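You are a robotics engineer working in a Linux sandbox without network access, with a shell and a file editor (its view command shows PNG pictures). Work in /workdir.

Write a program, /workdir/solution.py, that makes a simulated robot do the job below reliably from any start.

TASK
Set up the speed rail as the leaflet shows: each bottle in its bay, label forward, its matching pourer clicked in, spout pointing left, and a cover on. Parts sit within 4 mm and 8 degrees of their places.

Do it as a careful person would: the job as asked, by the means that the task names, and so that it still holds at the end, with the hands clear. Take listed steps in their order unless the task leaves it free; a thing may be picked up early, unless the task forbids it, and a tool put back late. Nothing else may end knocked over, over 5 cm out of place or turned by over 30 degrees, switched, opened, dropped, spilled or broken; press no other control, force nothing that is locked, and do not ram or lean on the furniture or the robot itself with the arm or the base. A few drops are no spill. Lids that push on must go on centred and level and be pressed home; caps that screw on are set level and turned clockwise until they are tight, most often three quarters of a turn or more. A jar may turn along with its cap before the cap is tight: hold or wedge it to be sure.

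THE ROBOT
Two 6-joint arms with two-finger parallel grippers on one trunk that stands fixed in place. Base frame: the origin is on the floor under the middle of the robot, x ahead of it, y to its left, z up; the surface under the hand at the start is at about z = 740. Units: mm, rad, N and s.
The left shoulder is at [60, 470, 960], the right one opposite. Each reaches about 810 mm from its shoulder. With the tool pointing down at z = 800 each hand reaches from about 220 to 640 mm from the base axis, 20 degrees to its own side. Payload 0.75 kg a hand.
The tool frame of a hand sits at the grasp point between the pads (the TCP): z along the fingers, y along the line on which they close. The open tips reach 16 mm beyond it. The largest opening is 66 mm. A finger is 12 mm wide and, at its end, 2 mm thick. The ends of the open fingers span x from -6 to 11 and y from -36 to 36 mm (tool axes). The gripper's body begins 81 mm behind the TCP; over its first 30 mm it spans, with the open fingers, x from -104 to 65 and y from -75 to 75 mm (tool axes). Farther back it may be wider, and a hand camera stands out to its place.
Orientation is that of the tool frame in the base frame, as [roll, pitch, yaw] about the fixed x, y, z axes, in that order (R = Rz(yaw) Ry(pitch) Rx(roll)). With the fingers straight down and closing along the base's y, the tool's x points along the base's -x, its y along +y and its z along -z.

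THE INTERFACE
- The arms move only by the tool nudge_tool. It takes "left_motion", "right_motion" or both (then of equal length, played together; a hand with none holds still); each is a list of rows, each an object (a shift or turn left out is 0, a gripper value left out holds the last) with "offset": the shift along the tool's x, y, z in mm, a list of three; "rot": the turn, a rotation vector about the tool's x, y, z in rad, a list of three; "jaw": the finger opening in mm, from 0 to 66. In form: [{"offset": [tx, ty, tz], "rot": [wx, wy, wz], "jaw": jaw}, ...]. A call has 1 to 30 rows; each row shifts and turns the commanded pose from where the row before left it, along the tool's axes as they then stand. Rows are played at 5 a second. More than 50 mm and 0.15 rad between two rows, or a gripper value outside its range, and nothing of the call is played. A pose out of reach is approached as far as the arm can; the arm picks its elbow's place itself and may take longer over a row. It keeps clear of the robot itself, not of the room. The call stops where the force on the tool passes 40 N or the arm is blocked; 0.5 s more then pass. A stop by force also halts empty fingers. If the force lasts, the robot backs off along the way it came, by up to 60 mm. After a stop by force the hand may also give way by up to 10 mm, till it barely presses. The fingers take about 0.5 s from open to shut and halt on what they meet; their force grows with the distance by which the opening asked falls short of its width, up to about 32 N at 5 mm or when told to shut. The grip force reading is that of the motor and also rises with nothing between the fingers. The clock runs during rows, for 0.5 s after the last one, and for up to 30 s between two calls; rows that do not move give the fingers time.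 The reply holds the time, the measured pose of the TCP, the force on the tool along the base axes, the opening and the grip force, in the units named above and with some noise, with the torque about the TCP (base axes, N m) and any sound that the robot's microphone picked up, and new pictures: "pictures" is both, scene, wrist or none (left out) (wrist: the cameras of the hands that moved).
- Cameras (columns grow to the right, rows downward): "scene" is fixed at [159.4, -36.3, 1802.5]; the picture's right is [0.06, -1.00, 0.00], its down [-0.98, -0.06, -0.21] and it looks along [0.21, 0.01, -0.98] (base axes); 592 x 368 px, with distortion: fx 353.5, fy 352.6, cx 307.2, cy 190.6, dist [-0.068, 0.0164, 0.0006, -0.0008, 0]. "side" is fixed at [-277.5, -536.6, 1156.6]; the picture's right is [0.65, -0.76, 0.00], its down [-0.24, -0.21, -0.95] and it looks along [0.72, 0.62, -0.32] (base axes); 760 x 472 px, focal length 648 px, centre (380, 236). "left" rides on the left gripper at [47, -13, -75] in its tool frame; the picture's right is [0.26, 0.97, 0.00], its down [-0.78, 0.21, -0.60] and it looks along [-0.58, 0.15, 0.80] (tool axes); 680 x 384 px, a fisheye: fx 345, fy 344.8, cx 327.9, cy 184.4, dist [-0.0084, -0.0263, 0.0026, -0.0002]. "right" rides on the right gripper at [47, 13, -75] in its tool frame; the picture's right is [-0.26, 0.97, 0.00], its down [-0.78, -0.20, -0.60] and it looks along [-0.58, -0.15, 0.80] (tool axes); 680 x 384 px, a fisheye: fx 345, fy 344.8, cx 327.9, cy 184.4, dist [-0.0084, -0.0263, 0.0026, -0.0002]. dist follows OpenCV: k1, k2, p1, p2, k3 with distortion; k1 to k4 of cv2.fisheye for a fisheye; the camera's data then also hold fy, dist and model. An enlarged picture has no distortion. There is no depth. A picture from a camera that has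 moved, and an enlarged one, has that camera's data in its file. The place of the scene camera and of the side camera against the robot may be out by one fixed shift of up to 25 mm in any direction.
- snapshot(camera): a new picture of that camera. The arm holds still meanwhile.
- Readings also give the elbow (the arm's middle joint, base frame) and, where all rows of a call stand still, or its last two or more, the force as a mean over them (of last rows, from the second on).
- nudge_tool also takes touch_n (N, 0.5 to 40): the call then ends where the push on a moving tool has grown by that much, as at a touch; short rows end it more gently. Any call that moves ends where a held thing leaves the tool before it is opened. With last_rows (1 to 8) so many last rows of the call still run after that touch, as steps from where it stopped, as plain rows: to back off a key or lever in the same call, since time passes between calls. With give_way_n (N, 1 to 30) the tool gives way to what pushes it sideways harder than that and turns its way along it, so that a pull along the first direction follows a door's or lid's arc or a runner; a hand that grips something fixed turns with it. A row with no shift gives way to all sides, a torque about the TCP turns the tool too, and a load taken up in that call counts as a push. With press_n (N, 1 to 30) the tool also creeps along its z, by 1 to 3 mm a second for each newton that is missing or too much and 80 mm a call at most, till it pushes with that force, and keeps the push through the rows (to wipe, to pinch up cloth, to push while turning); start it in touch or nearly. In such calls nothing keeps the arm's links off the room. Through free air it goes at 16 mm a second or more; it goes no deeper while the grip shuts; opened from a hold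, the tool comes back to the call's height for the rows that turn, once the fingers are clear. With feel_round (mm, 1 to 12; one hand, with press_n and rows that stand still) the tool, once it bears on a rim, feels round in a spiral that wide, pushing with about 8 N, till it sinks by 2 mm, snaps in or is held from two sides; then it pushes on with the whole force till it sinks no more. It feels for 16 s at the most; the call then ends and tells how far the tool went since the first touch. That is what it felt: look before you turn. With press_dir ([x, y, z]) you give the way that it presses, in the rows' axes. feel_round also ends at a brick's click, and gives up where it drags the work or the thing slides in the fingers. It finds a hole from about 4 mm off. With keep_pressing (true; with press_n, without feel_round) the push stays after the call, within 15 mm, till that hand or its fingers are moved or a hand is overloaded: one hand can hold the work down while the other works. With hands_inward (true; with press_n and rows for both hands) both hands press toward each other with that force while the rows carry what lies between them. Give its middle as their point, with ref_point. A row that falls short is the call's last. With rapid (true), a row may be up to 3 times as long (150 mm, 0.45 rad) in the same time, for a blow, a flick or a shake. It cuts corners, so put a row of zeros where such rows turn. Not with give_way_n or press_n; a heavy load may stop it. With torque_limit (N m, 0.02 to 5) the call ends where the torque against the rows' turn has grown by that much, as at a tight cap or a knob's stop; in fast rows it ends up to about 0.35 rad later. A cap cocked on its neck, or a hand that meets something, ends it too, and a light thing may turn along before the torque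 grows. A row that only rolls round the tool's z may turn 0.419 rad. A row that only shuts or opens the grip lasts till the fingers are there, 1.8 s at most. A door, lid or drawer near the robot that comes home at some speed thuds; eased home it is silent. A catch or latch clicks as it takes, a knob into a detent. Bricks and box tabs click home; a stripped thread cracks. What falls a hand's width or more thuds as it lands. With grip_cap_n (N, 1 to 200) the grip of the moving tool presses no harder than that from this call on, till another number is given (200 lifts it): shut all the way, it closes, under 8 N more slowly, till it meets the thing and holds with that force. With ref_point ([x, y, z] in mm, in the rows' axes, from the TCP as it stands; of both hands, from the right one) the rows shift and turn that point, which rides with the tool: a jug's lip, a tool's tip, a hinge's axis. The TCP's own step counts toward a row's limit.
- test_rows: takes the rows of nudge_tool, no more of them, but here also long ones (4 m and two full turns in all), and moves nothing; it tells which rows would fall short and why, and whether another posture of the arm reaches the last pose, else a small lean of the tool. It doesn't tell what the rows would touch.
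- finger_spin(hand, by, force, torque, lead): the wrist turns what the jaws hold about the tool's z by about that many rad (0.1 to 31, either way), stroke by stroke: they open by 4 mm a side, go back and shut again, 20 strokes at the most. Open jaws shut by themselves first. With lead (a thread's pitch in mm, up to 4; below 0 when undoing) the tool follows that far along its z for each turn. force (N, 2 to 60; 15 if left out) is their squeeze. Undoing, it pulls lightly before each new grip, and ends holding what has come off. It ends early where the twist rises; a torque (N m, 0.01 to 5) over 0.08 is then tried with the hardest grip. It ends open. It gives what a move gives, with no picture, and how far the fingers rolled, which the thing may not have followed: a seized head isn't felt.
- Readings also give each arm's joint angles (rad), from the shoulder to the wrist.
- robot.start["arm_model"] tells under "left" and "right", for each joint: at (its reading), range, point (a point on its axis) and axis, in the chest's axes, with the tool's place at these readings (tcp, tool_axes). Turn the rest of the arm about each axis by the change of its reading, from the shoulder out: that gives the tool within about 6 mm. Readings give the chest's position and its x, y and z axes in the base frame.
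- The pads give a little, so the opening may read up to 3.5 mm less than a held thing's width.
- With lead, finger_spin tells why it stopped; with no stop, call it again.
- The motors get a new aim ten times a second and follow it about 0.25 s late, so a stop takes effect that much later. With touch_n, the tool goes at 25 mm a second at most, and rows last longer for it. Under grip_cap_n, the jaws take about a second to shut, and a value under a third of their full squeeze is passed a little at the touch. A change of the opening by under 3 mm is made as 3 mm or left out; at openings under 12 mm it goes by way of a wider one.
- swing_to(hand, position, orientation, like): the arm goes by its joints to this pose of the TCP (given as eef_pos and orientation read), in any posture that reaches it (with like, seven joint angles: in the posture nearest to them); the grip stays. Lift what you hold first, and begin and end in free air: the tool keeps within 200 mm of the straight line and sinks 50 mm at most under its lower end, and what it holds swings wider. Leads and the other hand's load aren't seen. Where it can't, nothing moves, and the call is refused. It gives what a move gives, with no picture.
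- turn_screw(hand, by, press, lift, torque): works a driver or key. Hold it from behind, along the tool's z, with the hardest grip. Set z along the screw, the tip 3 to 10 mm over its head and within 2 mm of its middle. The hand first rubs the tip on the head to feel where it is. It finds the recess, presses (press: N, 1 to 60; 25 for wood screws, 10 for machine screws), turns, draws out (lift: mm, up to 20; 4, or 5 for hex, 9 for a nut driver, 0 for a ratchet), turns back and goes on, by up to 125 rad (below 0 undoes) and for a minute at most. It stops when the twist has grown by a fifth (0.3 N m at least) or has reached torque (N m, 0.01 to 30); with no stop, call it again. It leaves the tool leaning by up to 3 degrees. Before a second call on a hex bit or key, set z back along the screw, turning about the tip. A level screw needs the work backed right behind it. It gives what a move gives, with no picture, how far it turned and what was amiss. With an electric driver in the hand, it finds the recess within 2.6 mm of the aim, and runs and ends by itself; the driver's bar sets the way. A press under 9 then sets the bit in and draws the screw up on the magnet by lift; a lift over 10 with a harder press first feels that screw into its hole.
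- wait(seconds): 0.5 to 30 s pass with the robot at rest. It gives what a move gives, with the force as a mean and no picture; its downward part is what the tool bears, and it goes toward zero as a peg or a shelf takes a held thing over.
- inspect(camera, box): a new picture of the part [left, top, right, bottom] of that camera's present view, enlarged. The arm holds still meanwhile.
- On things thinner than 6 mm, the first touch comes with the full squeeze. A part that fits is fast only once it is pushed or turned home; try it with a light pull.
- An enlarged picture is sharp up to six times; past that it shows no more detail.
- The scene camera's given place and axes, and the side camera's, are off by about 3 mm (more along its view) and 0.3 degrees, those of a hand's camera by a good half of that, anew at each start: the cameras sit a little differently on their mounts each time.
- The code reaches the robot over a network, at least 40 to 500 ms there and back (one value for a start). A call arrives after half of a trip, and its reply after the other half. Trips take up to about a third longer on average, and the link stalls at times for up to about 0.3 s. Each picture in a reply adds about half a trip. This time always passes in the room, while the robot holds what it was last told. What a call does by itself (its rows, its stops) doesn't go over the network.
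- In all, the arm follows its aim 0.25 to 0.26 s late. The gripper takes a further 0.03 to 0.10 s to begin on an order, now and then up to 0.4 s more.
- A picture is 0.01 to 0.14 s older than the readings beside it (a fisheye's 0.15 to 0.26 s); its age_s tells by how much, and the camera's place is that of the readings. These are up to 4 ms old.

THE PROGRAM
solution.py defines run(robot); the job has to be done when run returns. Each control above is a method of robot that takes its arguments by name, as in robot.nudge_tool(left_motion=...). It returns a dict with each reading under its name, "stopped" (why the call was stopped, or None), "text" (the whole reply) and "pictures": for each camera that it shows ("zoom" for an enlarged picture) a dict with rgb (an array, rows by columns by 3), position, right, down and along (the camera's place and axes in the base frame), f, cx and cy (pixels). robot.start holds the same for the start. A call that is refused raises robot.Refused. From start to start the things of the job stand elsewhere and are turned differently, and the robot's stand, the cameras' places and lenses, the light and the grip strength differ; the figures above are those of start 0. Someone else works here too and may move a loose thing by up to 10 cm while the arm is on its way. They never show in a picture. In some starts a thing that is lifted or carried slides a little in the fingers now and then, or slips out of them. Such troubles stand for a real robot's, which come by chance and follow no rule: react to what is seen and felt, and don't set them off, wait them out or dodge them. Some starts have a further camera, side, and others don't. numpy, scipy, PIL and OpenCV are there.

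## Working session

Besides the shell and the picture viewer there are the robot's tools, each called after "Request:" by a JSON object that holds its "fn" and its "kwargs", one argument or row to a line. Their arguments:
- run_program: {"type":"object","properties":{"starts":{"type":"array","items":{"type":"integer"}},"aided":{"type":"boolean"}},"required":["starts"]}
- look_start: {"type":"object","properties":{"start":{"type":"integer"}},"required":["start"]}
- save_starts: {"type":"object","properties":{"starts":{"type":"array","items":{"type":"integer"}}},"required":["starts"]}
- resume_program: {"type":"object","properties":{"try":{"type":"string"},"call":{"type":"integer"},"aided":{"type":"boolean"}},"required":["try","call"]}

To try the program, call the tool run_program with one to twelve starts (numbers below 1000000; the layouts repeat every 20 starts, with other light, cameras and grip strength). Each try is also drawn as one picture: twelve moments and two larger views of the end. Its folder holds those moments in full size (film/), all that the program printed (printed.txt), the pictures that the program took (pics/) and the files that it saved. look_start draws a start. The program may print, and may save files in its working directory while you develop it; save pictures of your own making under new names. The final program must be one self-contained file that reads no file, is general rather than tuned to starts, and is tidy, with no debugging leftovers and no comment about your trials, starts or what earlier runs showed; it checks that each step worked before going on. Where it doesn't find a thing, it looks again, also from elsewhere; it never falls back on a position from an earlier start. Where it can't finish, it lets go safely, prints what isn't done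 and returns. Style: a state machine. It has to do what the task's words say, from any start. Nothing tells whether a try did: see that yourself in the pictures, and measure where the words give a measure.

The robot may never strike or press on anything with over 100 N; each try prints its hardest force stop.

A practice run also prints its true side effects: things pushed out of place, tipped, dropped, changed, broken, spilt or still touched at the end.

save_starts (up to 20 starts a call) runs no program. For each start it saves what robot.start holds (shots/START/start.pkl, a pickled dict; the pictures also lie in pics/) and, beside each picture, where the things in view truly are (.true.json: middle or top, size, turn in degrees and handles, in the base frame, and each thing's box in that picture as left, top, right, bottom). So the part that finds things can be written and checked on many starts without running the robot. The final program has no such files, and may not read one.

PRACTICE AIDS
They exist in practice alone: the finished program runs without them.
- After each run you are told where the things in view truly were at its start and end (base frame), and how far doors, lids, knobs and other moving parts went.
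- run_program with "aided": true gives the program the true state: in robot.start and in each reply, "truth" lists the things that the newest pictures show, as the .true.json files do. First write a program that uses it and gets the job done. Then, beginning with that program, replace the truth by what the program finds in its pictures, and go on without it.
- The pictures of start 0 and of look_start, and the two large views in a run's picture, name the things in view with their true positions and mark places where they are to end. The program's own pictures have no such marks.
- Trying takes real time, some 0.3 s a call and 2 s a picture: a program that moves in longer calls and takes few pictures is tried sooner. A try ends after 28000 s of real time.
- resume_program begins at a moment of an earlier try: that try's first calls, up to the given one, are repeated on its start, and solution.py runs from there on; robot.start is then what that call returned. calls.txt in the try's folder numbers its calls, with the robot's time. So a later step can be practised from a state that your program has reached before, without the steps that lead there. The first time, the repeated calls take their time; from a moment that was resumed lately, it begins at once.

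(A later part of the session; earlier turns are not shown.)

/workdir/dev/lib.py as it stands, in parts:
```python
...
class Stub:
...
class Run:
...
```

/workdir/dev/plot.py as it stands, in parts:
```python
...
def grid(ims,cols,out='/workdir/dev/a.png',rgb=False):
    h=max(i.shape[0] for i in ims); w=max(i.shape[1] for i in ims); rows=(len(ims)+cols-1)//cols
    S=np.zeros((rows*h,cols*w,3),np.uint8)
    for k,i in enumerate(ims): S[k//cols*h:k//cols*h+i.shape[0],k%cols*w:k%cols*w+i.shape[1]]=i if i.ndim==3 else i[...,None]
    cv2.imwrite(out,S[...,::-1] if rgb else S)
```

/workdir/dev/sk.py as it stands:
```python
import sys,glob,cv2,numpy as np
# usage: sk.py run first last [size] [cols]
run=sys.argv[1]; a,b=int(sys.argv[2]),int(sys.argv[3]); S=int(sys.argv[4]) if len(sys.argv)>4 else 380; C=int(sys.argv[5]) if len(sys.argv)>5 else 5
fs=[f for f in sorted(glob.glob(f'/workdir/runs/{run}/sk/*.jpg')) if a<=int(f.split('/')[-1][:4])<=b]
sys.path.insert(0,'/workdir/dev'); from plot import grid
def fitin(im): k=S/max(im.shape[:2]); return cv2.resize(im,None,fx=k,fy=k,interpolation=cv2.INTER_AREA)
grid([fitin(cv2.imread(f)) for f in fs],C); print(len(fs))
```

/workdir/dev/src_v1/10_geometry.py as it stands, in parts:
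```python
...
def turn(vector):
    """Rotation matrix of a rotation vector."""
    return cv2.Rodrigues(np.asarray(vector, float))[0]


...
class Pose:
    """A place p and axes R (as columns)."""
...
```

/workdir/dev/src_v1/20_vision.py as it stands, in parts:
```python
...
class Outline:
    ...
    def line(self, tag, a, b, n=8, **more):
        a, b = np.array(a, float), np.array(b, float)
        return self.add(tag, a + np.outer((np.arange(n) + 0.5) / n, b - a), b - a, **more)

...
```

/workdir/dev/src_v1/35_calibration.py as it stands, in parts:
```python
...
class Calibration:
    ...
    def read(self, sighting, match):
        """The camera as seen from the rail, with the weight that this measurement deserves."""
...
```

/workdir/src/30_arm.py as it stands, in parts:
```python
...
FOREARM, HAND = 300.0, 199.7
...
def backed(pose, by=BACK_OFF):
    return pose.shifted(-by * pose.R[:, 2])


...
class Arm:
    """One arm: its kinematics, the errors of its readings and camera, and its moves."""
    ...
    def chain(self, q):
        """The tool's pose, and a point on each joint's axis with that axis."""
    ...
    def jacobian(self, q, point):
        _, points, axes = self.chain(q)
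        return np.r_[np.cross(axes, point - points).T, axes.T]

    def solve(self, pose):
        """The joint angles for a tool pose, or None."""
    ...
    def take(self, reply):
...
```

Request:
{"fn": "run_program", "kwargs": {
  "starts": [0,1],
  "aided": true
}}

```text
start 0: the program ran to its end; ended at 219 s after 140 calls; force stops 0; side effects: none; picture: runs/018_start0/film.png
truly, at the start (base frame, mm): gin batch bottle middle [605.0, -235.0, 820.0], turned -22.0 degrees; dust cover middle [318.0, 90.0, 771.0], turned 146.0 degrees; rum batch bottle middle [412.0, 362.0, 820.0], turned 23.0 degrees; dust cover middle [365.0, 7.0, 771.0], turned 121.0 degrees; lime batch bottle middle [356.0, -255.0, 820.0], turned -109.0 degrees; dust cover middle [250.0, -121.0, 771.0], turned 132.0 degrees; syrup batch bottle middle [514.0, 360.0, 820.0], turned -89.0 degrees; dust cover middle [228.0, -62.0, 771.0], turned -92.0 degrees; berry batch bottle middle [285.0, 402.0, 820.0], turned 71.0 degrees; dust cover middle [271.0, -252.0, 771.0], turned -16.0 degrees; blue pourer middle [220.0, 125.0, 789.0], turned -60.0 degrees; red pourer middle [221.0, 21.0, 789.0], turned -140.0 degrees; green pourer middle [219.0, 229.0, 789.0], turned -15.0 degrees; yellow pourer middle [220.0, 177.0, 789.0], turned -90.0 degrees; purple pourer middle [220.0, 73.0, 789.0], turned -110.0 degrees; pourer block middle [220.0, 125.0, 756.0], turned -90.0 degrees
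truly, at the end (base frame, mm): gin batch bottle middle [605.0, -235.0, 820.0], turned -22.0 degrees; dust cover middle [318.0, 90.0, 771.0], turned 146.0 degrees; rum batch bottle middle [458.0, 125.0, 824.0], turned -91.0 degrees; dust cover middle [365.0, 7.0, 771.0], turned 121.0 degrees; lime batch bottle middle [356.0, -255.0, 820.0], turned -109.0 degrees; dust cover middle [250.0, -121.0, 771.0], turned 132.0 degrees; syrup batch bottle middle [514.0, 360.0, 820.0], turned -89.0 degrees; dust cover middle [228.0, -62.0, 771.0], turned -92.0 degrees; berry batch bottle middle [285.0, 402.0, 820.0], turned 71.0 degrees; dust cover middle [271.0, -252.0, 771.0], turned -16.0 degrees; blue pourer middle [220.0, 125.0, 789.0], turned -60.0 degrees; red pourer middle [221.0, 21.0, 789.0], turned -140.0 degrees; green pourer middle [219.0, 229.0, 789.0], turned -15.0 degrees; yellow pourer middle [220.0, 177.0, 789.0], turned -90.0 degrees; purple pourer middle [220.0, 73.0, 789.0], turned -110.0 degrees; speed rail leaflet middle [642.0, 84.0, 873.0], turned -97.0 degrees

start 1: the program ran to its end; ended at 316 s after 248 calls; force stops 0; side effects: none; picture: runs/018_start1/film.png
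truly, at the start (base frame, mm): gin batch bottle middle [627.0, -343.0, 820.0], turned -172.0 degrees; dust cover middle [363.0, -128.0, 771.0], turned 88.0 degrees; rum batch bottle middle [464.0, 191.0, 820.0], turned -130.0 degrees; dust cover middle [428.0, -209.0, 771.0], turned 43.0 degrees; lime batch bottle middle [487.0, -353.0, 820.0], turned 13.0 degrees; dust cover middle [353.0, -200.0, 771.0], turned 64.0 degrees; syrup batch bottle middle [530.0, 320.0, 820.0], turned -62.0 degrees; dust cover middle [332.0, -275.0, 771.0], turned -118.0 degrees; berry batch bottle middle [353.0, 274.0, 820.0], turned -87.0 degrees; dust cover middle [327.0, -370.0, 771.0], turned 99.0 degrees; blue pourer middle [363.0, 49.0, 789.0], turned -56.0 degrees; red pourer middle [370.0, -55.0, 789.0], turned -136.0 degrees; green pourer middle [356.0, 153.0, 789.0], turned -11.0 degrees; yellow pourer middle [359.0, 101.0, 789.0], turned -86.0 degrees; purple pourer middle [366.0, -3.0, 789.0], turned -106.0 degrees; pourer block middle [363.0, 49.0, 756.0], turned -86.0 degrees
truly, at the end (base frame, mm): gin batch bottle middle [627.0, -343.0, 820.0], turned -172.0 degrees; dust cover middle [363.0, -128.0, 771.0], turned 88.0 degrees; rum batch bottle middle [464.0, 191.0, 820.0], turned -130.0 degrees; dust cover middle [428.0, -209.0, 771.0], turned 43.0 degrees; lime batch bottle middle [560.0, -61.0, 824.0], turned -92.0 degrees; dust cover middle [353.0, -200.0, 771.0], turned 64.0 degrees; syrup batch bottle middle [530.0, 320.0, 820.0], turned -62.0 degrees; dust cover middle [332.0, -275.0, 771.0], turned -118.0 degrees; berry batch bottle middle [455.0, 4.0, 820.0], turned -88.0 degrees; dust cover middle [327.0, -370.0, 771.0], turned 99.0 degrees; blue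 pourer middle [363.0, 49.0, 789.0], turned -56.0 degrees; red pourer middle [370.0, -55.0, 789.0], turned -136.0 degrees; green pourer middle [356.0, 153.0, 789.0], turned -11.0 degrees; yellow pourer middle [359.0, 101.0, 789.0], turned -86.0 degrees; purple pourer middle [366.0, -3.0, 789.0], turned -106.0 degrees; pourer block middle [363.0, 49.0, 756.0], turned -86.0 degrees
```

```bash
cd /workdir; cut -c1-230 runs/018_start0/out.txt | head -150
```

```text
[82] cal [0.95 1.73 2.76 3.28 0.82 1.53 2.96 2.38 3.94 4.16 5.16 5.4  2.81 3.13 5.61 3.49 4.74] [12.11 -4.51 -2.5  -0.   -0.    0.01] [array([-1.  , -0.25, -0.12,  1.22,  0.71, -3.9 ]), array([-0.2 ,  0.17, -0.62,  1.48, -1.2 , -1
[104] -- survey 5.01 wall 106.3
[104] MOVE lime bottle right [ 0.   34.   22.35] [ 361.42 -252.81  740.41] [463.1   43.34 744.  ] True
[104] -- choose 1.87 wall 108.18
[107]   see bottle 2 foot0.37 body0.53 liquid0.68 neck0.35 label0.49 seam0.97
[107] sight 2.0 lime bottle: [5.95 2.29 2.32] 1±2
[107] MOVE rum bottle left [  80.     12.   -111.56] [412.8  365.38 740.99] [462.44 128.34 744.  ] True
[108] -- choose 1.76 wall 118.5
[111]   see bottle 2 foot0.86 body0.58 liquid0.82 neck0.21 label0.42 seam0.96
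[111] sight 2.0 rum bottle: [-1.26  1.17  3.91] 1±2
[111] MOVE rum bottle left [  80.     12.   -113.12] [410.74 363.17 743.91] [462.44 128.34 744.  ] True
[111] -- choose 1.77 wall 123.96
[113]   see bottle 23 foot0.72 body0.48 liquid0.48 neck0.52
[113] sight 22.8 rum bottle: [0.1  3.47 2.36] 1±2
[114]    creep [ 1.27 -2.51  5.08]
[115]    creep [-0.13  0.62  0.51]
[116]    creep [-0.   -0.15  0.99]
[117]    creep [ 0.06 -0.81  0.45]
[118]    creep [-0.33  0.73 -0.  ]
[118] at hold [-0.33  0.73 -0.  ]
[119] grip 26.5 32.2 [-0.54  0.81 -0.34] rum bottle: [0.1  3.47 2.36] 1±2
[120] lifted 26.5 [ 0.62  3.12 48.7 ]
[124]   see in hand foot0.63 body0.43 liquid0.33 neck0.66 label0.58 seam0.77
[124] in hand [-4.16 -0.28 -1.37] [-0.08  1.52  0.06] [3.91 3.63 2.65] 0.8 tilt 1
[126]    creep [ 0.89 -0.32  4.93]
[127]    creep [-0.17 -0.7   1.8 ]
[128]    creep [ 0.64  0.04 -0.01]
[128] entry [ 0.64  0.04 -0.01]
[129] peek [3.28 3.57 1.99] 0.7 tilt 1
[130]   down 34.4 [ 0.74 -0.13  1.69] [ 0.11 -0.19 -0.13] [-0.6  0.7 -0.2] 
[131]   down 25.8 [0.64 0.06 1.08] [ 0.04 -0.21 -0.11] [ 0.1 -0.9 -0.4] 
[132]   down 17.2 [ 1.08 -0.4   0.06] [ 0.03 -0.24 -0.19] [0.9 0.4 0.1] 
[133]   down 8.6 [ 0.5   0.05 -0.61] [ 0.05 -0.22 -0.16] [-0.3 -0.1  0.2] 
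[134]   down 0.0 [0.12 0.23 2.59] [-0.1  -0.44 -0.14] [ 1.5 -2.2  4.9] 
[135]   press 3 [-0.01  0.18  2.48] [-0.1  -0.44 -0.21] [-0.8 -0.9  5.4] 
[136]   press 6 [-0.34  0.09  2.37] [-0.16 -0.31 -0.24] [ 0.8 -0.6 10.6] 
[137] peek [4.95 3.02 2.35] 1.2 tilt 0
[139] released [-0.54  0.74 -2.69]
[140]    creep [ -2.39   2.7  -17.04]
[140] Traceback (most recent call last):
  File "solution.py", line 1600, in run
    st=st()
  File "solution.py", line 1510, in release
    arm.creep(hold, backed(hold), 20)
    ~~~~~~~~~^^^^^^^^^^^^^^^^^^^^^^^^
  File "solution.py", line 818, in creep
    raise Blocked("something is in the way")
<run_path>.Blocked: something is in the way

[140] time_s: 218.5
left_eef_pos: [456.0, 125.8, 895.8]
left_orientation: [3.131, 0.187, 2.599]
left_contact_force: [0.5, -0.1, -3.3]
left_ft_torque: [-0.18, -0.15, -0.04]
left_gripper_width: 55.4
left_grasp_force: 0.0
left_joint angles: [0.733, 0.536, 0.0, 1.36, -0.052, 1.066, 0.211]
left_elbow: [211.8, 333.1, 1188.0]
right_eef_pos: [162.2, -695.2, 1119.5]
right_orientation: [-3.119, -0.024, 2.012]
right_contact_force: [-0.5, 0.1, 0.6]
right_ft_torque: [0.0, 0.02, 0.03]
right_gripper_width: 65.9
right_grasp_force: 0.2
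right_joint angles: [-1.127, -0.335, 0.0, 1.717, -0.023, 1.785, -0.003]
right_elb
```

```bash
cd /workdir; sed -n 2,200p runs/018_start1/out.txt | grep -v creep | cut -c1-170 | head -75; cat > dev/fr.py <<'EOF'
exec(open('/workdir/dev/lib.py').read())
def data(run):
    R=Run(run); arms={n:Arm(Stub(R.start),n) for n in('left','right')}; aim={}; out=[]; prev={}
    for i,(name,tag,k,o) in enumerate(R.log):
        if name=='swing_to':
            aim[k['hand']]=Pose(k['position'],Rotation.from_euler('xyz',k['orientation']).as_matrix()); arms[k['hand']].take(o)
        if name=='nudge_tool':
            for n,a in arms.items():
                if n+'_motion' in k and n in aim:
                    q0=a.q_read.copy(); qs=[a.solve(aim[n])]
                    for r in k[n+'_motion']:
                        aim[n]=aim[n]@Pose(r.get('offset',(0,0,0)),turn(r.get('rot',(0,0,0)))); qs.append(a.solve(aim[n]))
                    a.take(o); 
                    if o['stopped']: aim[n]=a.reading; continue
                    out.append((i+1,n,a.q_read.copy(),qs[-1]-a.q_read,a.q_read-q0,qs[-1]-qs[max(0,len(qs)-4)],len(qs)-1,a.opening,a.jacobian(a.q_read,backed(a.reading,HAND).p)[2],a.force.copy()))
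    return out
if __name__=='__main__':
  for run in sys.argv[1:]:
    D=data(run)
    for n in('left','right'):
        d=[x for x in D if x[1]==n and x[7]>33]; r=np.array([x[3] for x in d]); mv=np.array([x[4] for x in d]); last=np.array([x[5] for x in d]); J=np.array([x[8] for x in d])
        for j in range(6):
            up_=(mv[:,j]>.004)&(last[:,j]>.002); dn=(mv[:,j]<-.004)&(last[:,j]<-.002)
            print(run,n,j,'up',up_.sum(),(r[up_,j].mean()*1e3).round(1),(r[up_,j].std()*1e3).round(1),'down',dn.sum(),(r[dn,j].mean()*1e3).round(1),(r[dn,j].std()*1e3).round(1))
EOF
python dev/fr.py 018_start1 017_start1 017_start2 2>/dev/null
```

```text
[103] -- survey 5.3 wall 100.14
[103] MOVE lime bottle right [ 170.     24.   -136.29] [ 481.73 -356.09  739.91] [554.49 -61.61 744.  ] True
[103] -- choose 1.32 wall 101.46
[107]   see bottle 2 foot0.34 body0.43 liquid0.44 neck0.53 label0.56 seam0.88
[107] sight 2.0 lime bottle: [-5.24 -0.02  0.04] -6±2
[107] MOVE lime bottle right [130.    24.   -97.51] [ 481.76 -353.02  740.04] [554.49 -61.61 744.  ] True
[107] -- choose 1.4 wall 108.51
[109]   see bottle 84 body0.43 liquid0.54 neck0.38
[109] sight 84.43 lime bottle: [-8.24 -2.25  0.79] -6±2
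[114] at hold [-0.55 -0.93 -0.75]
[115] grip 26.4 32.9 [-1.76 -1.   -1.23] lime bottle: [-6.24 -1.25 -0.21] -6±2
[116] lifted 26.4 [-3.19  4.48 56.41]
[120]   see in hand foot0.37 body0.45 liquid0.44 neck0.65 label0.28 seam0.96
[120] in hand [ 3.89 -3.8   0.11] [-1.47 -1.62  5.97] [-5.79  0.64  1.57] -5.0 tilt 1
[127] entry [ 0.23  0.07 -0.32]
[128] peek [-4.92  0.67  1.68] -5.9 tilt 1
[129]   down 34.4 [0.71 0.31 2.13] [ 0.22 -0.37  0.24] [18.7 16.6 -2.7] 
[130]   down 25.8 [0.74 0.24 3.81] [ 0.31 -0.36  0.09] [ 9.7  8.2 -4.5] 
[131]   down 17.2 [1.06 0.47 7.62] [ 0.39 -0.49 -0.03] [13.7 12.2 -2.8] 
[132]   down 8.6 [ 1.7   0.94 11.88] [ 0.63 -0.71 -0.08] [10.8  9.4 -2.8] 
[133]   down 0.0 [ 2.21  1.87 14.53] [ 0.89 -0.98  0.01] [ 8.7  7.9 -1.8] 
[134]   press 3 [ 0.32  0.03 11.8 ] [ 0.36 -0.43  0.01] [-6.8 -5.5 -4.7] 
[135]   press 6 [-1.07 -1.14  6.59] [ 0.02 -0.03 -0.05] [ 5.   4.1 -2.1] 
[136] peek [-5.51 -0.69  1.59] -6.1 tilt 1
[138] released [ 0.2  -0.11  2.41]
[144]   see bottle 2 body0.32 liquid0.57 neck0.33 label0.52 seam0.98
[144] sight 2.0 lime bottle: [-4.4  -0.33  1.56] -0±2
[144] CHECK lime bottle [2.12 0.27 1.56] 3.9 ([561.0, -61.0, 744.0], -176.0, 0)
[156] -- survey 1.41 wall 152.34
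[156] MOVE lime bottle right [40.  24.  -3.9] [556.6  -61.33 745.56] [554.49 -61.61 744.  ] True
[156] -- choose 1.33 wall 153.68
[159]   see bottle 96 body0.50 liquid0.43 neck0.48
[159] sight 95.74 lime bottle: [-3.15 -1.28  0.32] -0±2
[167] at hold [-1.17 -0.22 -4.21]
[168] grip 26.2 32.9 [-2.46 -1.21 -4.39] lime bottle: [-2.15  0.72  0.32] 1±2
[169] lifted 26.2 [-0.11  1.26 70.01]
[172]   see in hand foot0.37 body0.33 liquid0.25 neck0.53 label0.23 seam0.62
[172] in hand [-1.46 -2.6  -0.56] [-0.75  0.77  8.4 ] [-2.08  1.16  0.64] 1.2 tilt 0
[183] entry [-0.36 -0.82 -4.46]
[184] peek [-2.83  1.05  0.54] 0.8 tilt 1
[185]   down 34.4 [ 0.43 -0.12 -1.27] [ 0.05  0.15 -0.  ] [19.8 15.7 -2.9] 
[186]   down 25.8 [ 0.77 -0.94 -0.27] [0.04 0.15 0.03] [17.2 14.8 -3.3] 
[187]   down 17.2 [ 1.85 -1.29  2.64] [ 0.16 -0.1   0.06] [14.9 13.1 -4. ] 
[188]   down 8.6 [ 1.75 -1.12  4.49] [ 0.24 -0.2   0.11] [13.7 10.5 -3.4] 
[189]   down 0.0 [ 2.13 -0.89  7.29] [ 0.42 -0.42  0.07] [ 9.9 10.  -3.4] 
[190]   press 3 [ 1.22 -1.69  4.21] [ 0.32 -0.12 -0.32] [ 8.6  7.2 -3.4] 
[191]   press 6 [-0.73 -2.54  1.85] [ 0.    0.37 -0.31] [ 6.4  3.7 -3.7] 
[192] peek [-5.22 -0.14 -0.15] 1.6 tilt 2
[194] released [ 0.45 -0.13  0.07]
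[200]   see bottle 2 body0.41 liquid0.64 neck0.28 label0.49 seam0.97
[200] sight 2.0 lime bottle: [-4.95 -1.43  2.58] 0±2
[200] CHECK lime bottle [ 0.57 -0.82  2.58] -1.79 ([560.0, -61.0, 744.0], 178.0, 0)
[212] -- survey 1.41 wall 199.17
[212] MOVE berry bottle left [-80.  24.   0.] [347.47 273.27 739.91] [449.57  -1.45 740.  ] False
[212] -- choose 1.1 wall 200.26
[215]   see bottle 2 foot0.91 body0.58 liquid0.56 neck0.32 label0.43 seam0.89
[215] sight 2.0 berry bottle: [-5.88  0.51  1.66] -0±2
[215] MOVE berry bottle left [-80.  24.   0.] [347.12 274.51 741.66] [449.57  -1.45 740.  ] False
[215] -- choose 1.12 wall 206.86
[218]   see bottle 79 body0.46 liquid0.41 neck0.55
[218] sight 79.04 berry bottle: [-3.43 -3.33 -1.09] -0±2
[223] at hold [-0.69  0.57  0.58]
[224] grip 26.2 32.9 [-0.6  -0.1   0.16] berry bottle: [-3.43 -3.33 -1.09] -0±2
[225] lifted 26.2 [-3.09 -2.71 52.13]
[228]   see in hand body0.36 liquid0.50 neck0.58 label0.44
[228] in hand [ 1.7  -0.74  1.15] [-1.35 -0.95  0.01] [-5.01 -4.27 -0.4 ] -0.0 tilt 1
[236] entry [-0.91  0.62 -1.55]
[237] peek [-5.05 -3.24 -0.54] 0.8 tilt 0
[238]   down 34.4 [ 0.72 -0.56  5.42] [-0.18 -0.16  0.13] [-0.2 -0.4  0.5] 
[239]   down 25.8 [ 1.08 -0.73  5.61] [-0.18 -0.23  0.08] [-0.2  0.3 -0.9] 
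[240]   down 17.2 [ 1.35 -0.96  4.91] [-0.2  -0.15  0.13] [ 1.3 -0.4 -0.3] 
[241]   down 8.6 [ 0.87 -0.85  5.22] [-0.2  -0.15  0.14] [-0.5 -0.7  0.6] 
[242]   down 0.0 [ 0.82 -1.05  6.01] [-0.22 -0.14  0.14] [ 0.  -1.  -1.1] 
[243]   press 3 [ 0.44  0.92 -0.03] [ 0.16 -0.09  0.2 ] [-1.9  2.9  3. ] 
[244]   press 6 [ 0.25  1.23 -0.27] [ 0.86 -0.12 -0.16] [-8.9  8.   1.6] 
018_start1 left 0 up 9 4.3 1.9 down 6 -3.0 1.6
018_start1 left 1 up 12 -3.1 5.4 down 4 -36.8 2.3
018_start1 left 2 up 8 -0.4 1.5 down 7 -14.7 7.9
018_start1 left 3 up 11 4.0 3.7 down 3 -6.2 2.7
018_start1 left 4 up 7 2.6 4.1 down 9 -5.6 3.6
018_start1 left 5 up 2 6.2 0.7 down 11 -0.7 6.1
018_start1 right 0 up 15 0.4 1.4 down 10 -5.5 2.2
018_start1 right 1 up 16 -9.0 8.6 down 12 -40.1 7.8
018_start1 right 2 up 18 5.6 5.1 down 16 -7.1 11.0
018_start1 right 3 up 8 7.2 6.2 down 7 -3.9 4.3
018_start1 right 4 up 18 -3.6 5.7 down 15 -10.4 6.0
018_start1 right 5 up 5 2.6 5.7 down 16 -6.8 6.6
017_start1 left 0 up 5 2.8 1.7 down 10 -2.1 2.5
017_start1 left 1 up 9 -6.1 5.9 down 4 -32.6 7.2
017_start1 left 2 up 5 -2.2 1.7 down 10 -13.3 7.0
017_start1 left 3 up 6 5.7 3.8 down 4 -8.0 4.5
017_start1 left 4 up 8 1.5 3.3 down 6 -6.7 1.5
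017_start1 left 5 up 6 3.6 3.0 down 8 -3.9 3.8
017_start1 right 0 up 7 2.2 2.7 down 8 -1.4 2.7
017_start1 right 1 up 11 -4.3 8.6 down 5 -23.1 10.1
017_start1 right 2 up 5 -0.1 3.3 down 9 -13.5 9.3
017_start1 right 3 up 4 7.5 2.9 down 7 -11.5 9.6
017_start1 right 4 up 5 -1.2 10.0 down 5 -6.3 1.7
017_start1 right 5 up 8 8.0 10.7 down 8 -2.2 4.5
017_start2 left 0 up 7 2.3 1.5 down 8 -2.8 2.4
017_start2 left 1 up 8 -3.9 3.1 down 3 -17.2 11.5
017_start2 left 2 up 5 -2.9 2.1 down 9 -17.4 3.9
017_start2 left 3 up 4 4.1 3.3 down 5 -3.4 2.9
017_start2 left 4 up 4 2.4 2.2 down 4 -4.3 4.6
017_start2 left 5 up 6 2.5 2.3 down 7 -1.8 3.9
017_start2 right 0 up 6 2.4 2.2 down 5 -4.2 2.9
017_start2 right 1 up 6 -5.4 3.6 down 3 -24.8 9.0
017_start2 right 2 up 4 2.4 2.5 down 6 -15.4 4.7
017_start2 right 3 up 2 8.3 3.0 down 5 -9.9 9.7
017_start2 right 4 up 7 4.3 3.9 down 2 -2.8 6.1
017_start2 right 5 up 6 4.0 8.4 down 6 -3.6 2.9
```

```bash
cd /workdir; cat > dev/t.py <<'EOF'
exec(open('/workdir/dev/fr.py').read().split("if __name__")[0])
np.set_printoptions(precision=0, suppress=True, linewidth=200,formatter={'float':lambda x:f'{x:5.0f}'})
for x in data('018_start1'):
    if 108<=x[0]<=143 or 170<=x[0]<=192: print(x[0],f'{x[6]:2d}',np.degrees(x[2][1:3]),'res',x[3]*1e3,'moved',x[4]*1e3,'F',x[9])
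EOF
python dev/t.py
```

```text
108  8 [   29    73] res [    0    -7   -15    -2     4    -3] moved [  226   187  -288   -59   203  -231] F [  -12    -1    -2]
110  2 [   29    76] res [   -2   -21    -3     0    -1    -6] moved [    6     2    44    -2   -37    -8] F [   10     0     1]
111  2 [   29    78] res [    1   -27     1     3    -2    -3] moved [    5    -0    37     0   -38   -12] F [   11     1     1]
112  2 [   29    80] res [   -1   -30     2     7    -6    -6] moved [   11     0    37     0   -34    -1] F [   12     2    -1]
113  2 [   29    82] res [   -0   -30     5     7   -11    -5] moved [    7    -1    30     7   -35    -7] F [   11     2    -1]
114  2 [   29    84] res [    3   -27    -4     4    -3     0] moved [    6     1    42     8   -48   -10] F [   11     1    -2]
115  3 [   29    84] res [    1   -24   -10     6     0    -1] moved [    1    -3     6    -2    -3     1] F [    1     0     0]
116  8 [   26    78] res [   -1   -38   -24     8    10     1] moved [    5   -56  -103    14   163    61] F [    2    -0    -9]
117 30 [   48    37] res [    1   -16   -14    -7   -10     6] moved [  588   388  -727  -417  -333  2327] F [  -16   -13    -8]
118  1 [   49    36] res [    3   -17   -11    -9   -11     5] moved [    2     9   -16    -5     7    13] F [  -15   -11    -7]
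119  1 [   49    36] res [    3   -17   -10    -9   -12     5] moved [    0     1    -1    -0     1     0] F [  -11   -10    -5]
121  1 [   49    35] res [    1   -27     6    -3   -21    -2] moved [    4    14   -12   -10     6    11] F [  -11   -10    -6]
122  1 [   49    36] res [    1   -33    20    -5   -25     0] moved [    0     3    14     1   -20    -1] F [    4     3    -1]
123  1 [   50    39] res [   -0   -49    16     1   -18    -3] moved [    1     3    52    -3   -40     2] F [   18    15     0]
124  1 [   49    41] res [   -1   -49    12     3   -17    -3] moved [   -0   -15    30     1   -22    -2] F [   18    15     0]
125  1 [   49    41] res [   -3   -54     4    -0   -13    -4] moved [   -0    -4     5    10    -1    -1] F [    8     8    -6]
126  1 [   48    41] res [   -4   -56    -2    -3   -12    -3] moved [   -0    -1     1    -2     1    -1] F [    3     3    -8]
127  1 [   48    41] res [   -3   -53    -6    -3    -6    -0] moved [   -2    -4    -3    -3    -5    -3] F [   19    17    -3]
129  3 [   48    42] res [   -3   -51    -4    -3    -6     1] moved [   -0    -3    27    -1   -29     1] F [   19    17    -3]
130  3 [   48    44] res [   -3   -50    -0    -3   -10    -1] moved [   -0     0    23    -1   -24     4] F [   10     8    -4]
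131  3 [   48    45] res [   -3   -48     8    -2   -18    -3] moved [    0     1    16    -2   -19     4] F [   14    12    -3]
132  3 [   48    45] res [   -3   -45    14    -2   -22    -4] moved [   -0     0    15    -0   -21     2] F [   11     9    -3]
133  3 [   48    46] res [   -4   -41    15    -3   -19    -2] moved [    0     1    19     0   -27     0] F [    9     8    -2]
134  1 [   48    47] res [   -4   -34    14     1   -21    -2] moved [   -0    -0     6    -1     8    -0] F [   -7    -6    -5]
135  1 [   48    48] res [   -4   -28     7     5   -10    -3] moved [    0     2    12    -1    -4     2] F [    5     4    -2]
137  1 [   48    48] res [   -4   -46     0     1    -8    -2] moved [    0    -1     5     1     3    -1] F [   11    10    -5]
138  3 [   48    47] res [   -4   -45     7     1   -15    -2] moved [   -0    -1    -6     0     7    -0] F [   -0    -0    -5]
139  3 [   45    50] res [   -2   -42     0     1    -3    -3] moved [    1   -55    45     0     8     1] F [    8     7    -2]
140  3 [   43    51] res [   -0   -45    10     1    -6    -2] moved [    2   -41    14    -0    26    -0] F [   16    12    -0]
141  3 [   40    52] res [   -1   -45     6     3    -0    -7] moved [    5   -46    28    -2    18     6] F [   14    12     1]
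142  7 [   26    79] res [   -6   -40     9     8    -7   -15] moved [ -110  -252   465   280  -155  -697] F [   11     8    -1]
143  1 [   26    79] res [   -6   -39     9     8    -7   -15] moved [    0    -0     0    -0     0     0] F [   11     7    -1]
170  3 [   49    36] res [   -0   -37    15    -7   -17     5] moved [   13     7    20   -29    -2    80] F [    7     5    -0]
171  1 [   49    36] res [   -0   -36    13    -6   -18     5] moved [    0    -1     2    -1     1    -1] F [   -9    -8    -6]
173  1 [   49    37] res [   -1   -51    17    -7   -19     3] moved [    0     4    19    -2    -7     7] F [   13    10    -2]
174  1 [   49    37] res [   -1   -65    16     3   -19    -5] moved [    0    -0     7   -12    -3     7] F [   20    17    -3]
175  1 [   49    37] res [   -2   -67    15     4   -14    -5] moved [    0    -8     3     6    -6    -6] F [   20    17    -1]
176  1 [   48    38] res [   -3   -58    -2     7    -3    -7] moved [    0    -9    16    -0    -7     0] F [   21    17    -2]
177  1 [   48    37] res [   -3   -53     1     6   -12    -5] moved [   -0    -5   -17     4    17    -5] F [   -2    -3    -8]
178  1 [   48    38] res [   -4   -60    11     3   -17    -3] moved [    0     4    17     2   -19    -1] F [   19    16    -2]
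179  1 [   48    40] res [   -4   -64    13     1   -20    -3] moved [   -1     2    30    -1   -27     3] F [   20    15    -3]
180  1 [   48    41] res [   -5   -65    15    -1   -21    -2] moved [    0     1    23    -1   -25     0] F [   20    16    -2]
181  1 [   48    42] res [   -6   -63    12     1   -18    -4] moved [   -0    -3     8    -6    -7     4] F [   19    18    -3]
182  1 [   48    42] res [   -7   -61     6     6   -15    -6] moved [    0    -1     2    -2    -0     1] F [   14    11    -5]
183  1 [   48    42] res [   -6   -60     0     3   -13    -6] moved [   -2    -1     0     6     1    -2] F [    5     5    -8]
185  3 [   48    43] res [   -5   -61    10     2   -16    -4] moved [   -1     0    19     2   -25    -2] F [   20    16    -3]
186  3 [   48    45] res [   -4   -59    10     1   -18    -2] moved [   -2     0    25     0   -25    -2] F [   17    15    -3]
187  3 [   48    46] res [   -2   -56    14     1   -20     1] moved [   -1     1    19    -1   -24    -1] F [   15    13    -4]
188  3 [   48    47] res [   -2   -53    13     1   -20     2] moved [    0     1    21    -0   -25     0] F [   14    10    -3]
189  3 [   48    48] res [   -2   -49    13     1   -19     1] moved [    0     1    19    -1   -25     2] F [   10    10    -3]
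190  1 [   48    48] res [   -3   -42    10     4   -10    -7] moved [    0     0     8    -1    -3     8] F [    9     7    -3]
191  1 [   48    49] res [   -3   -35    10     4    -8    -7] moved [    1     0     5     1     5     0] F [    6     4    -4]
```

```bash
cd /workdir; cat dev/plot.py | head -30; cat > dev/t.py <<'EOF'
exec(open('/workdir/dev/fr.py').read().split("if __name__")[0])
runs=['015_start4','016_start0','016_start5','017_start1','017_start2','018_start0','018_start1']
ims=[]
cols=[(255,0,0),(0,160,0),(0,0,255),(200,0,200),(0,160,160),(120,120,0),(0,0,0)]
DD=[data(r) for r in runs]
for j in range(6):
    im=np.full((480,620,3),255,np.uint8)
    X=lambda v:int(20+v/700*580); Y=lambda v:int(160-v*4200) if j in(1,2) else int(240-v*8000)
    for v in np.arange(-.07,.04,.01): cv2.line(im,(0,Y(v)),(620,Y(v)),(220,220,220)); cv2.putText(im,f'{v*1e3:.0f}',(0,Y(v)),0,.4,(0,0,0))
    for v in range(0,700,100): cv2.line(im,(X(v),0),(X(v),480),(220,220,220))
    for D,c in zip(DD,cols):
        for x in D:
            if x[7]<33 or abs(x[4][j])<.006 or x[4][j]*x[5][j]<=0 or abs(x[5][j])<.003: continue
            a=Arm.__new__(Arm); a.side=1 if x[1]=='left' else -1; a.shoulder=np.array([60.,470*a.side,960]); P=a.chain(x[2])[0]
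            lever=abs(a.jacobian(x[2],backed(P,130).p)[2][j if j else 1])*(1 if j<3 else 8)
            if x[4][j]>0: cv2.circle(im,(X(lever),Y(x[3][j])),3,c,-1)
            else: cv2.drawMarker(im,(X(lever),Y(x[3][j])),c,cv2.MARKER_TILTED_CROSS,8)
    cv2.putText(im,f'joint {j}',(300,15),0,.6,(0,0,0)); ims.append(im)
grid(ims,3)
EOF
python dev/t.py
```

```text
import numpy as np, cv2
COL=[(200,0,0),(0,0,220),(0,150,0),(200,0,200),(0,150,200),(0,0,0)]
def plot(series,title='',W=300,H=220,line=False):
    im=np.full((H,W,3),255,np.uint8)
    X=np.concatenate([np.asarray(s[0],float) for s in series]); Y=np.concatenate([np.asarray(s[1],float) for s in series])
    x0,x1,y0,y1=X.min(),X.max()+1e-9,Y.min(),Y.max()+1e-9
    f=lambda x,y:(int(38+(x-x0)/(x1-x0)*(W-45)),int(H-16-(y-y0)/(y1-y0)*(H-34)))
    if x0<0<x1: cv2.line(im,f(0,y0),f(0,y1),(190,)*3)
    if y0<0<y1: cv2.line(im,f(x0,0),f(x1,0),(190,)*3)
    for k,(xs,ys) in enumerate(series):
        P=[f(x,y) for x,y in zip(xs,ys)]
        for p in P: cv2.circle(im,p,2,COL[k%6],-1)
        if line: cv2.polylines(im,[np.array(P)],False,COL[k%6])
    for t,p in ((title,(40,11)),(f'{y1:.3g}',(0,22)),(f'{y0:.3g}',(0,H-16)),(f'{x0:.3g}',(36,H-3)),(f'{x1:.3g}',(W-40,H-3))): cv2.putText(im,t,p,0,.38,(0,0,0))
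    return im
def grid(ims,cols,out='/workdir/dev/a.png',rgb=False):
    h=max(i.shape[0] for i in ims); w=max(i.shape[1] for i in ims); rows=(len(ims)+cols-1)//cols
    S=np.zeros((rows*h,cols*w,3),np.uint8)
    for k,i in enumerate(ims): S[k//cols*h:k//cols*h+i.shape[0],k%cols*w:k%cols*w+i.shape[1]]=i if i.ndim==3 else i[...,None]
    cv2.imwrite(out,S[...,::-1] if rgb else S)
```

View /workdir/dev/a.png

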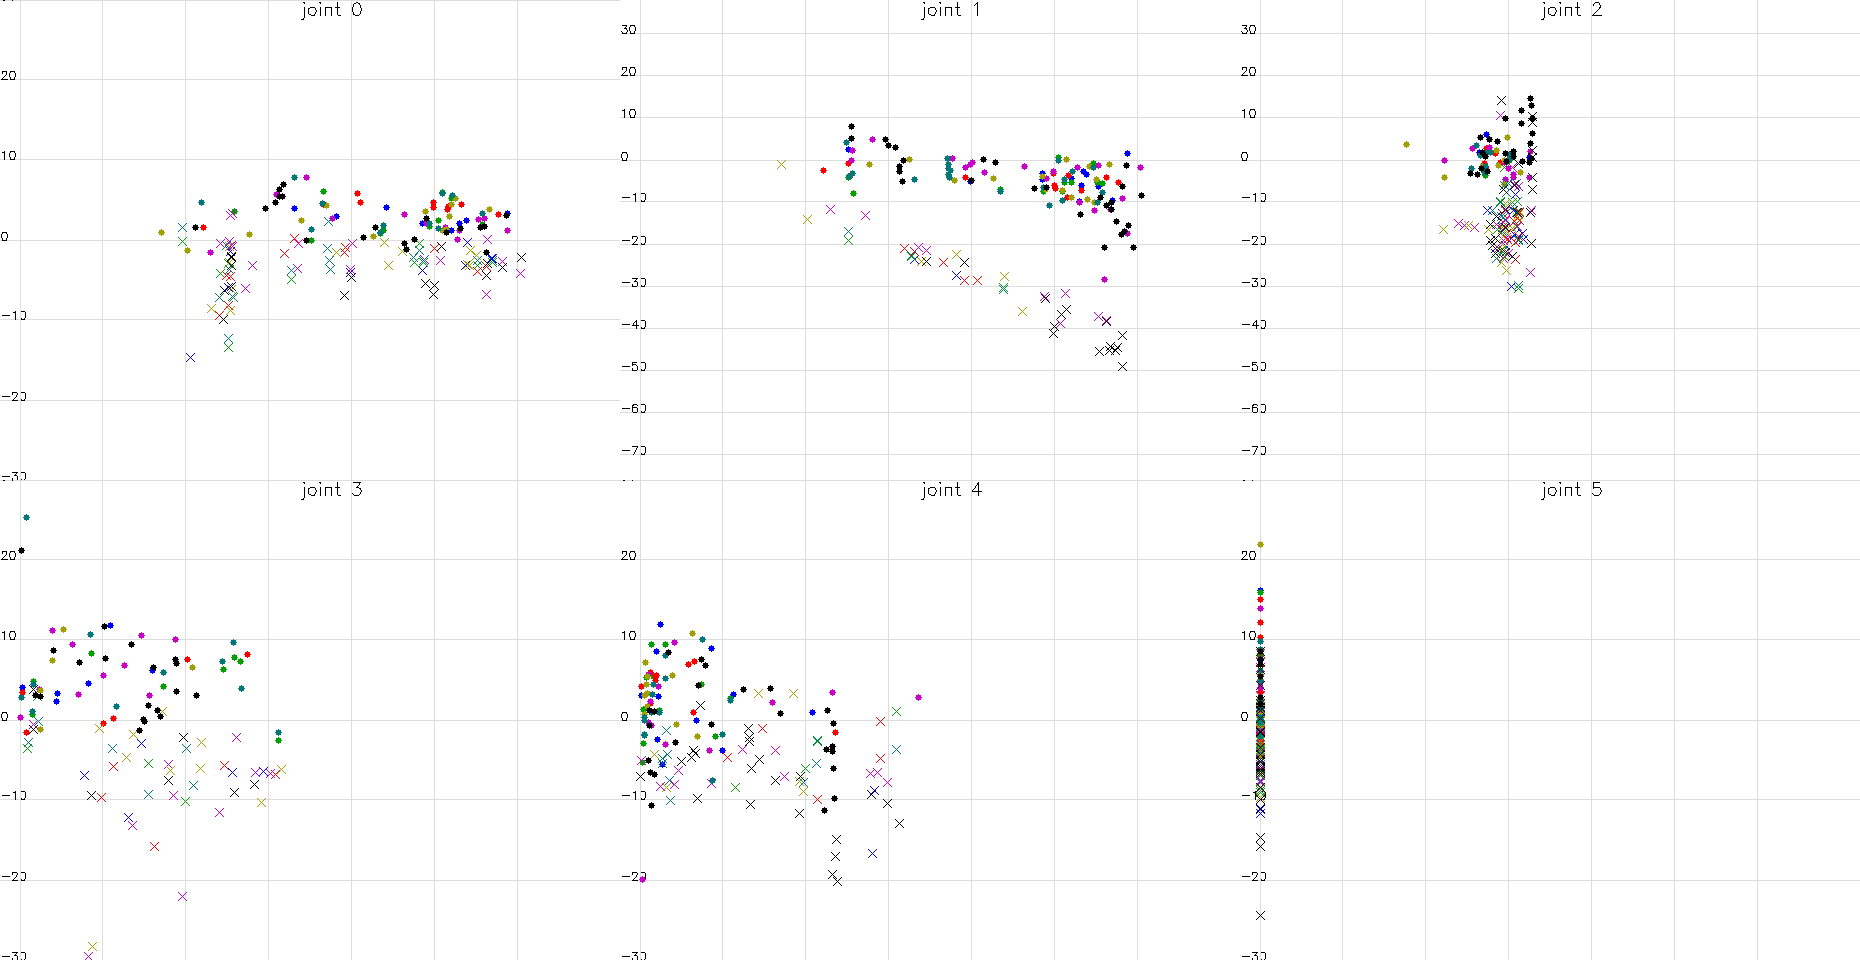

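```bash
cd /workdir; python dev/sk.py 018_start1 100 240 380 5
```

```text
15
```

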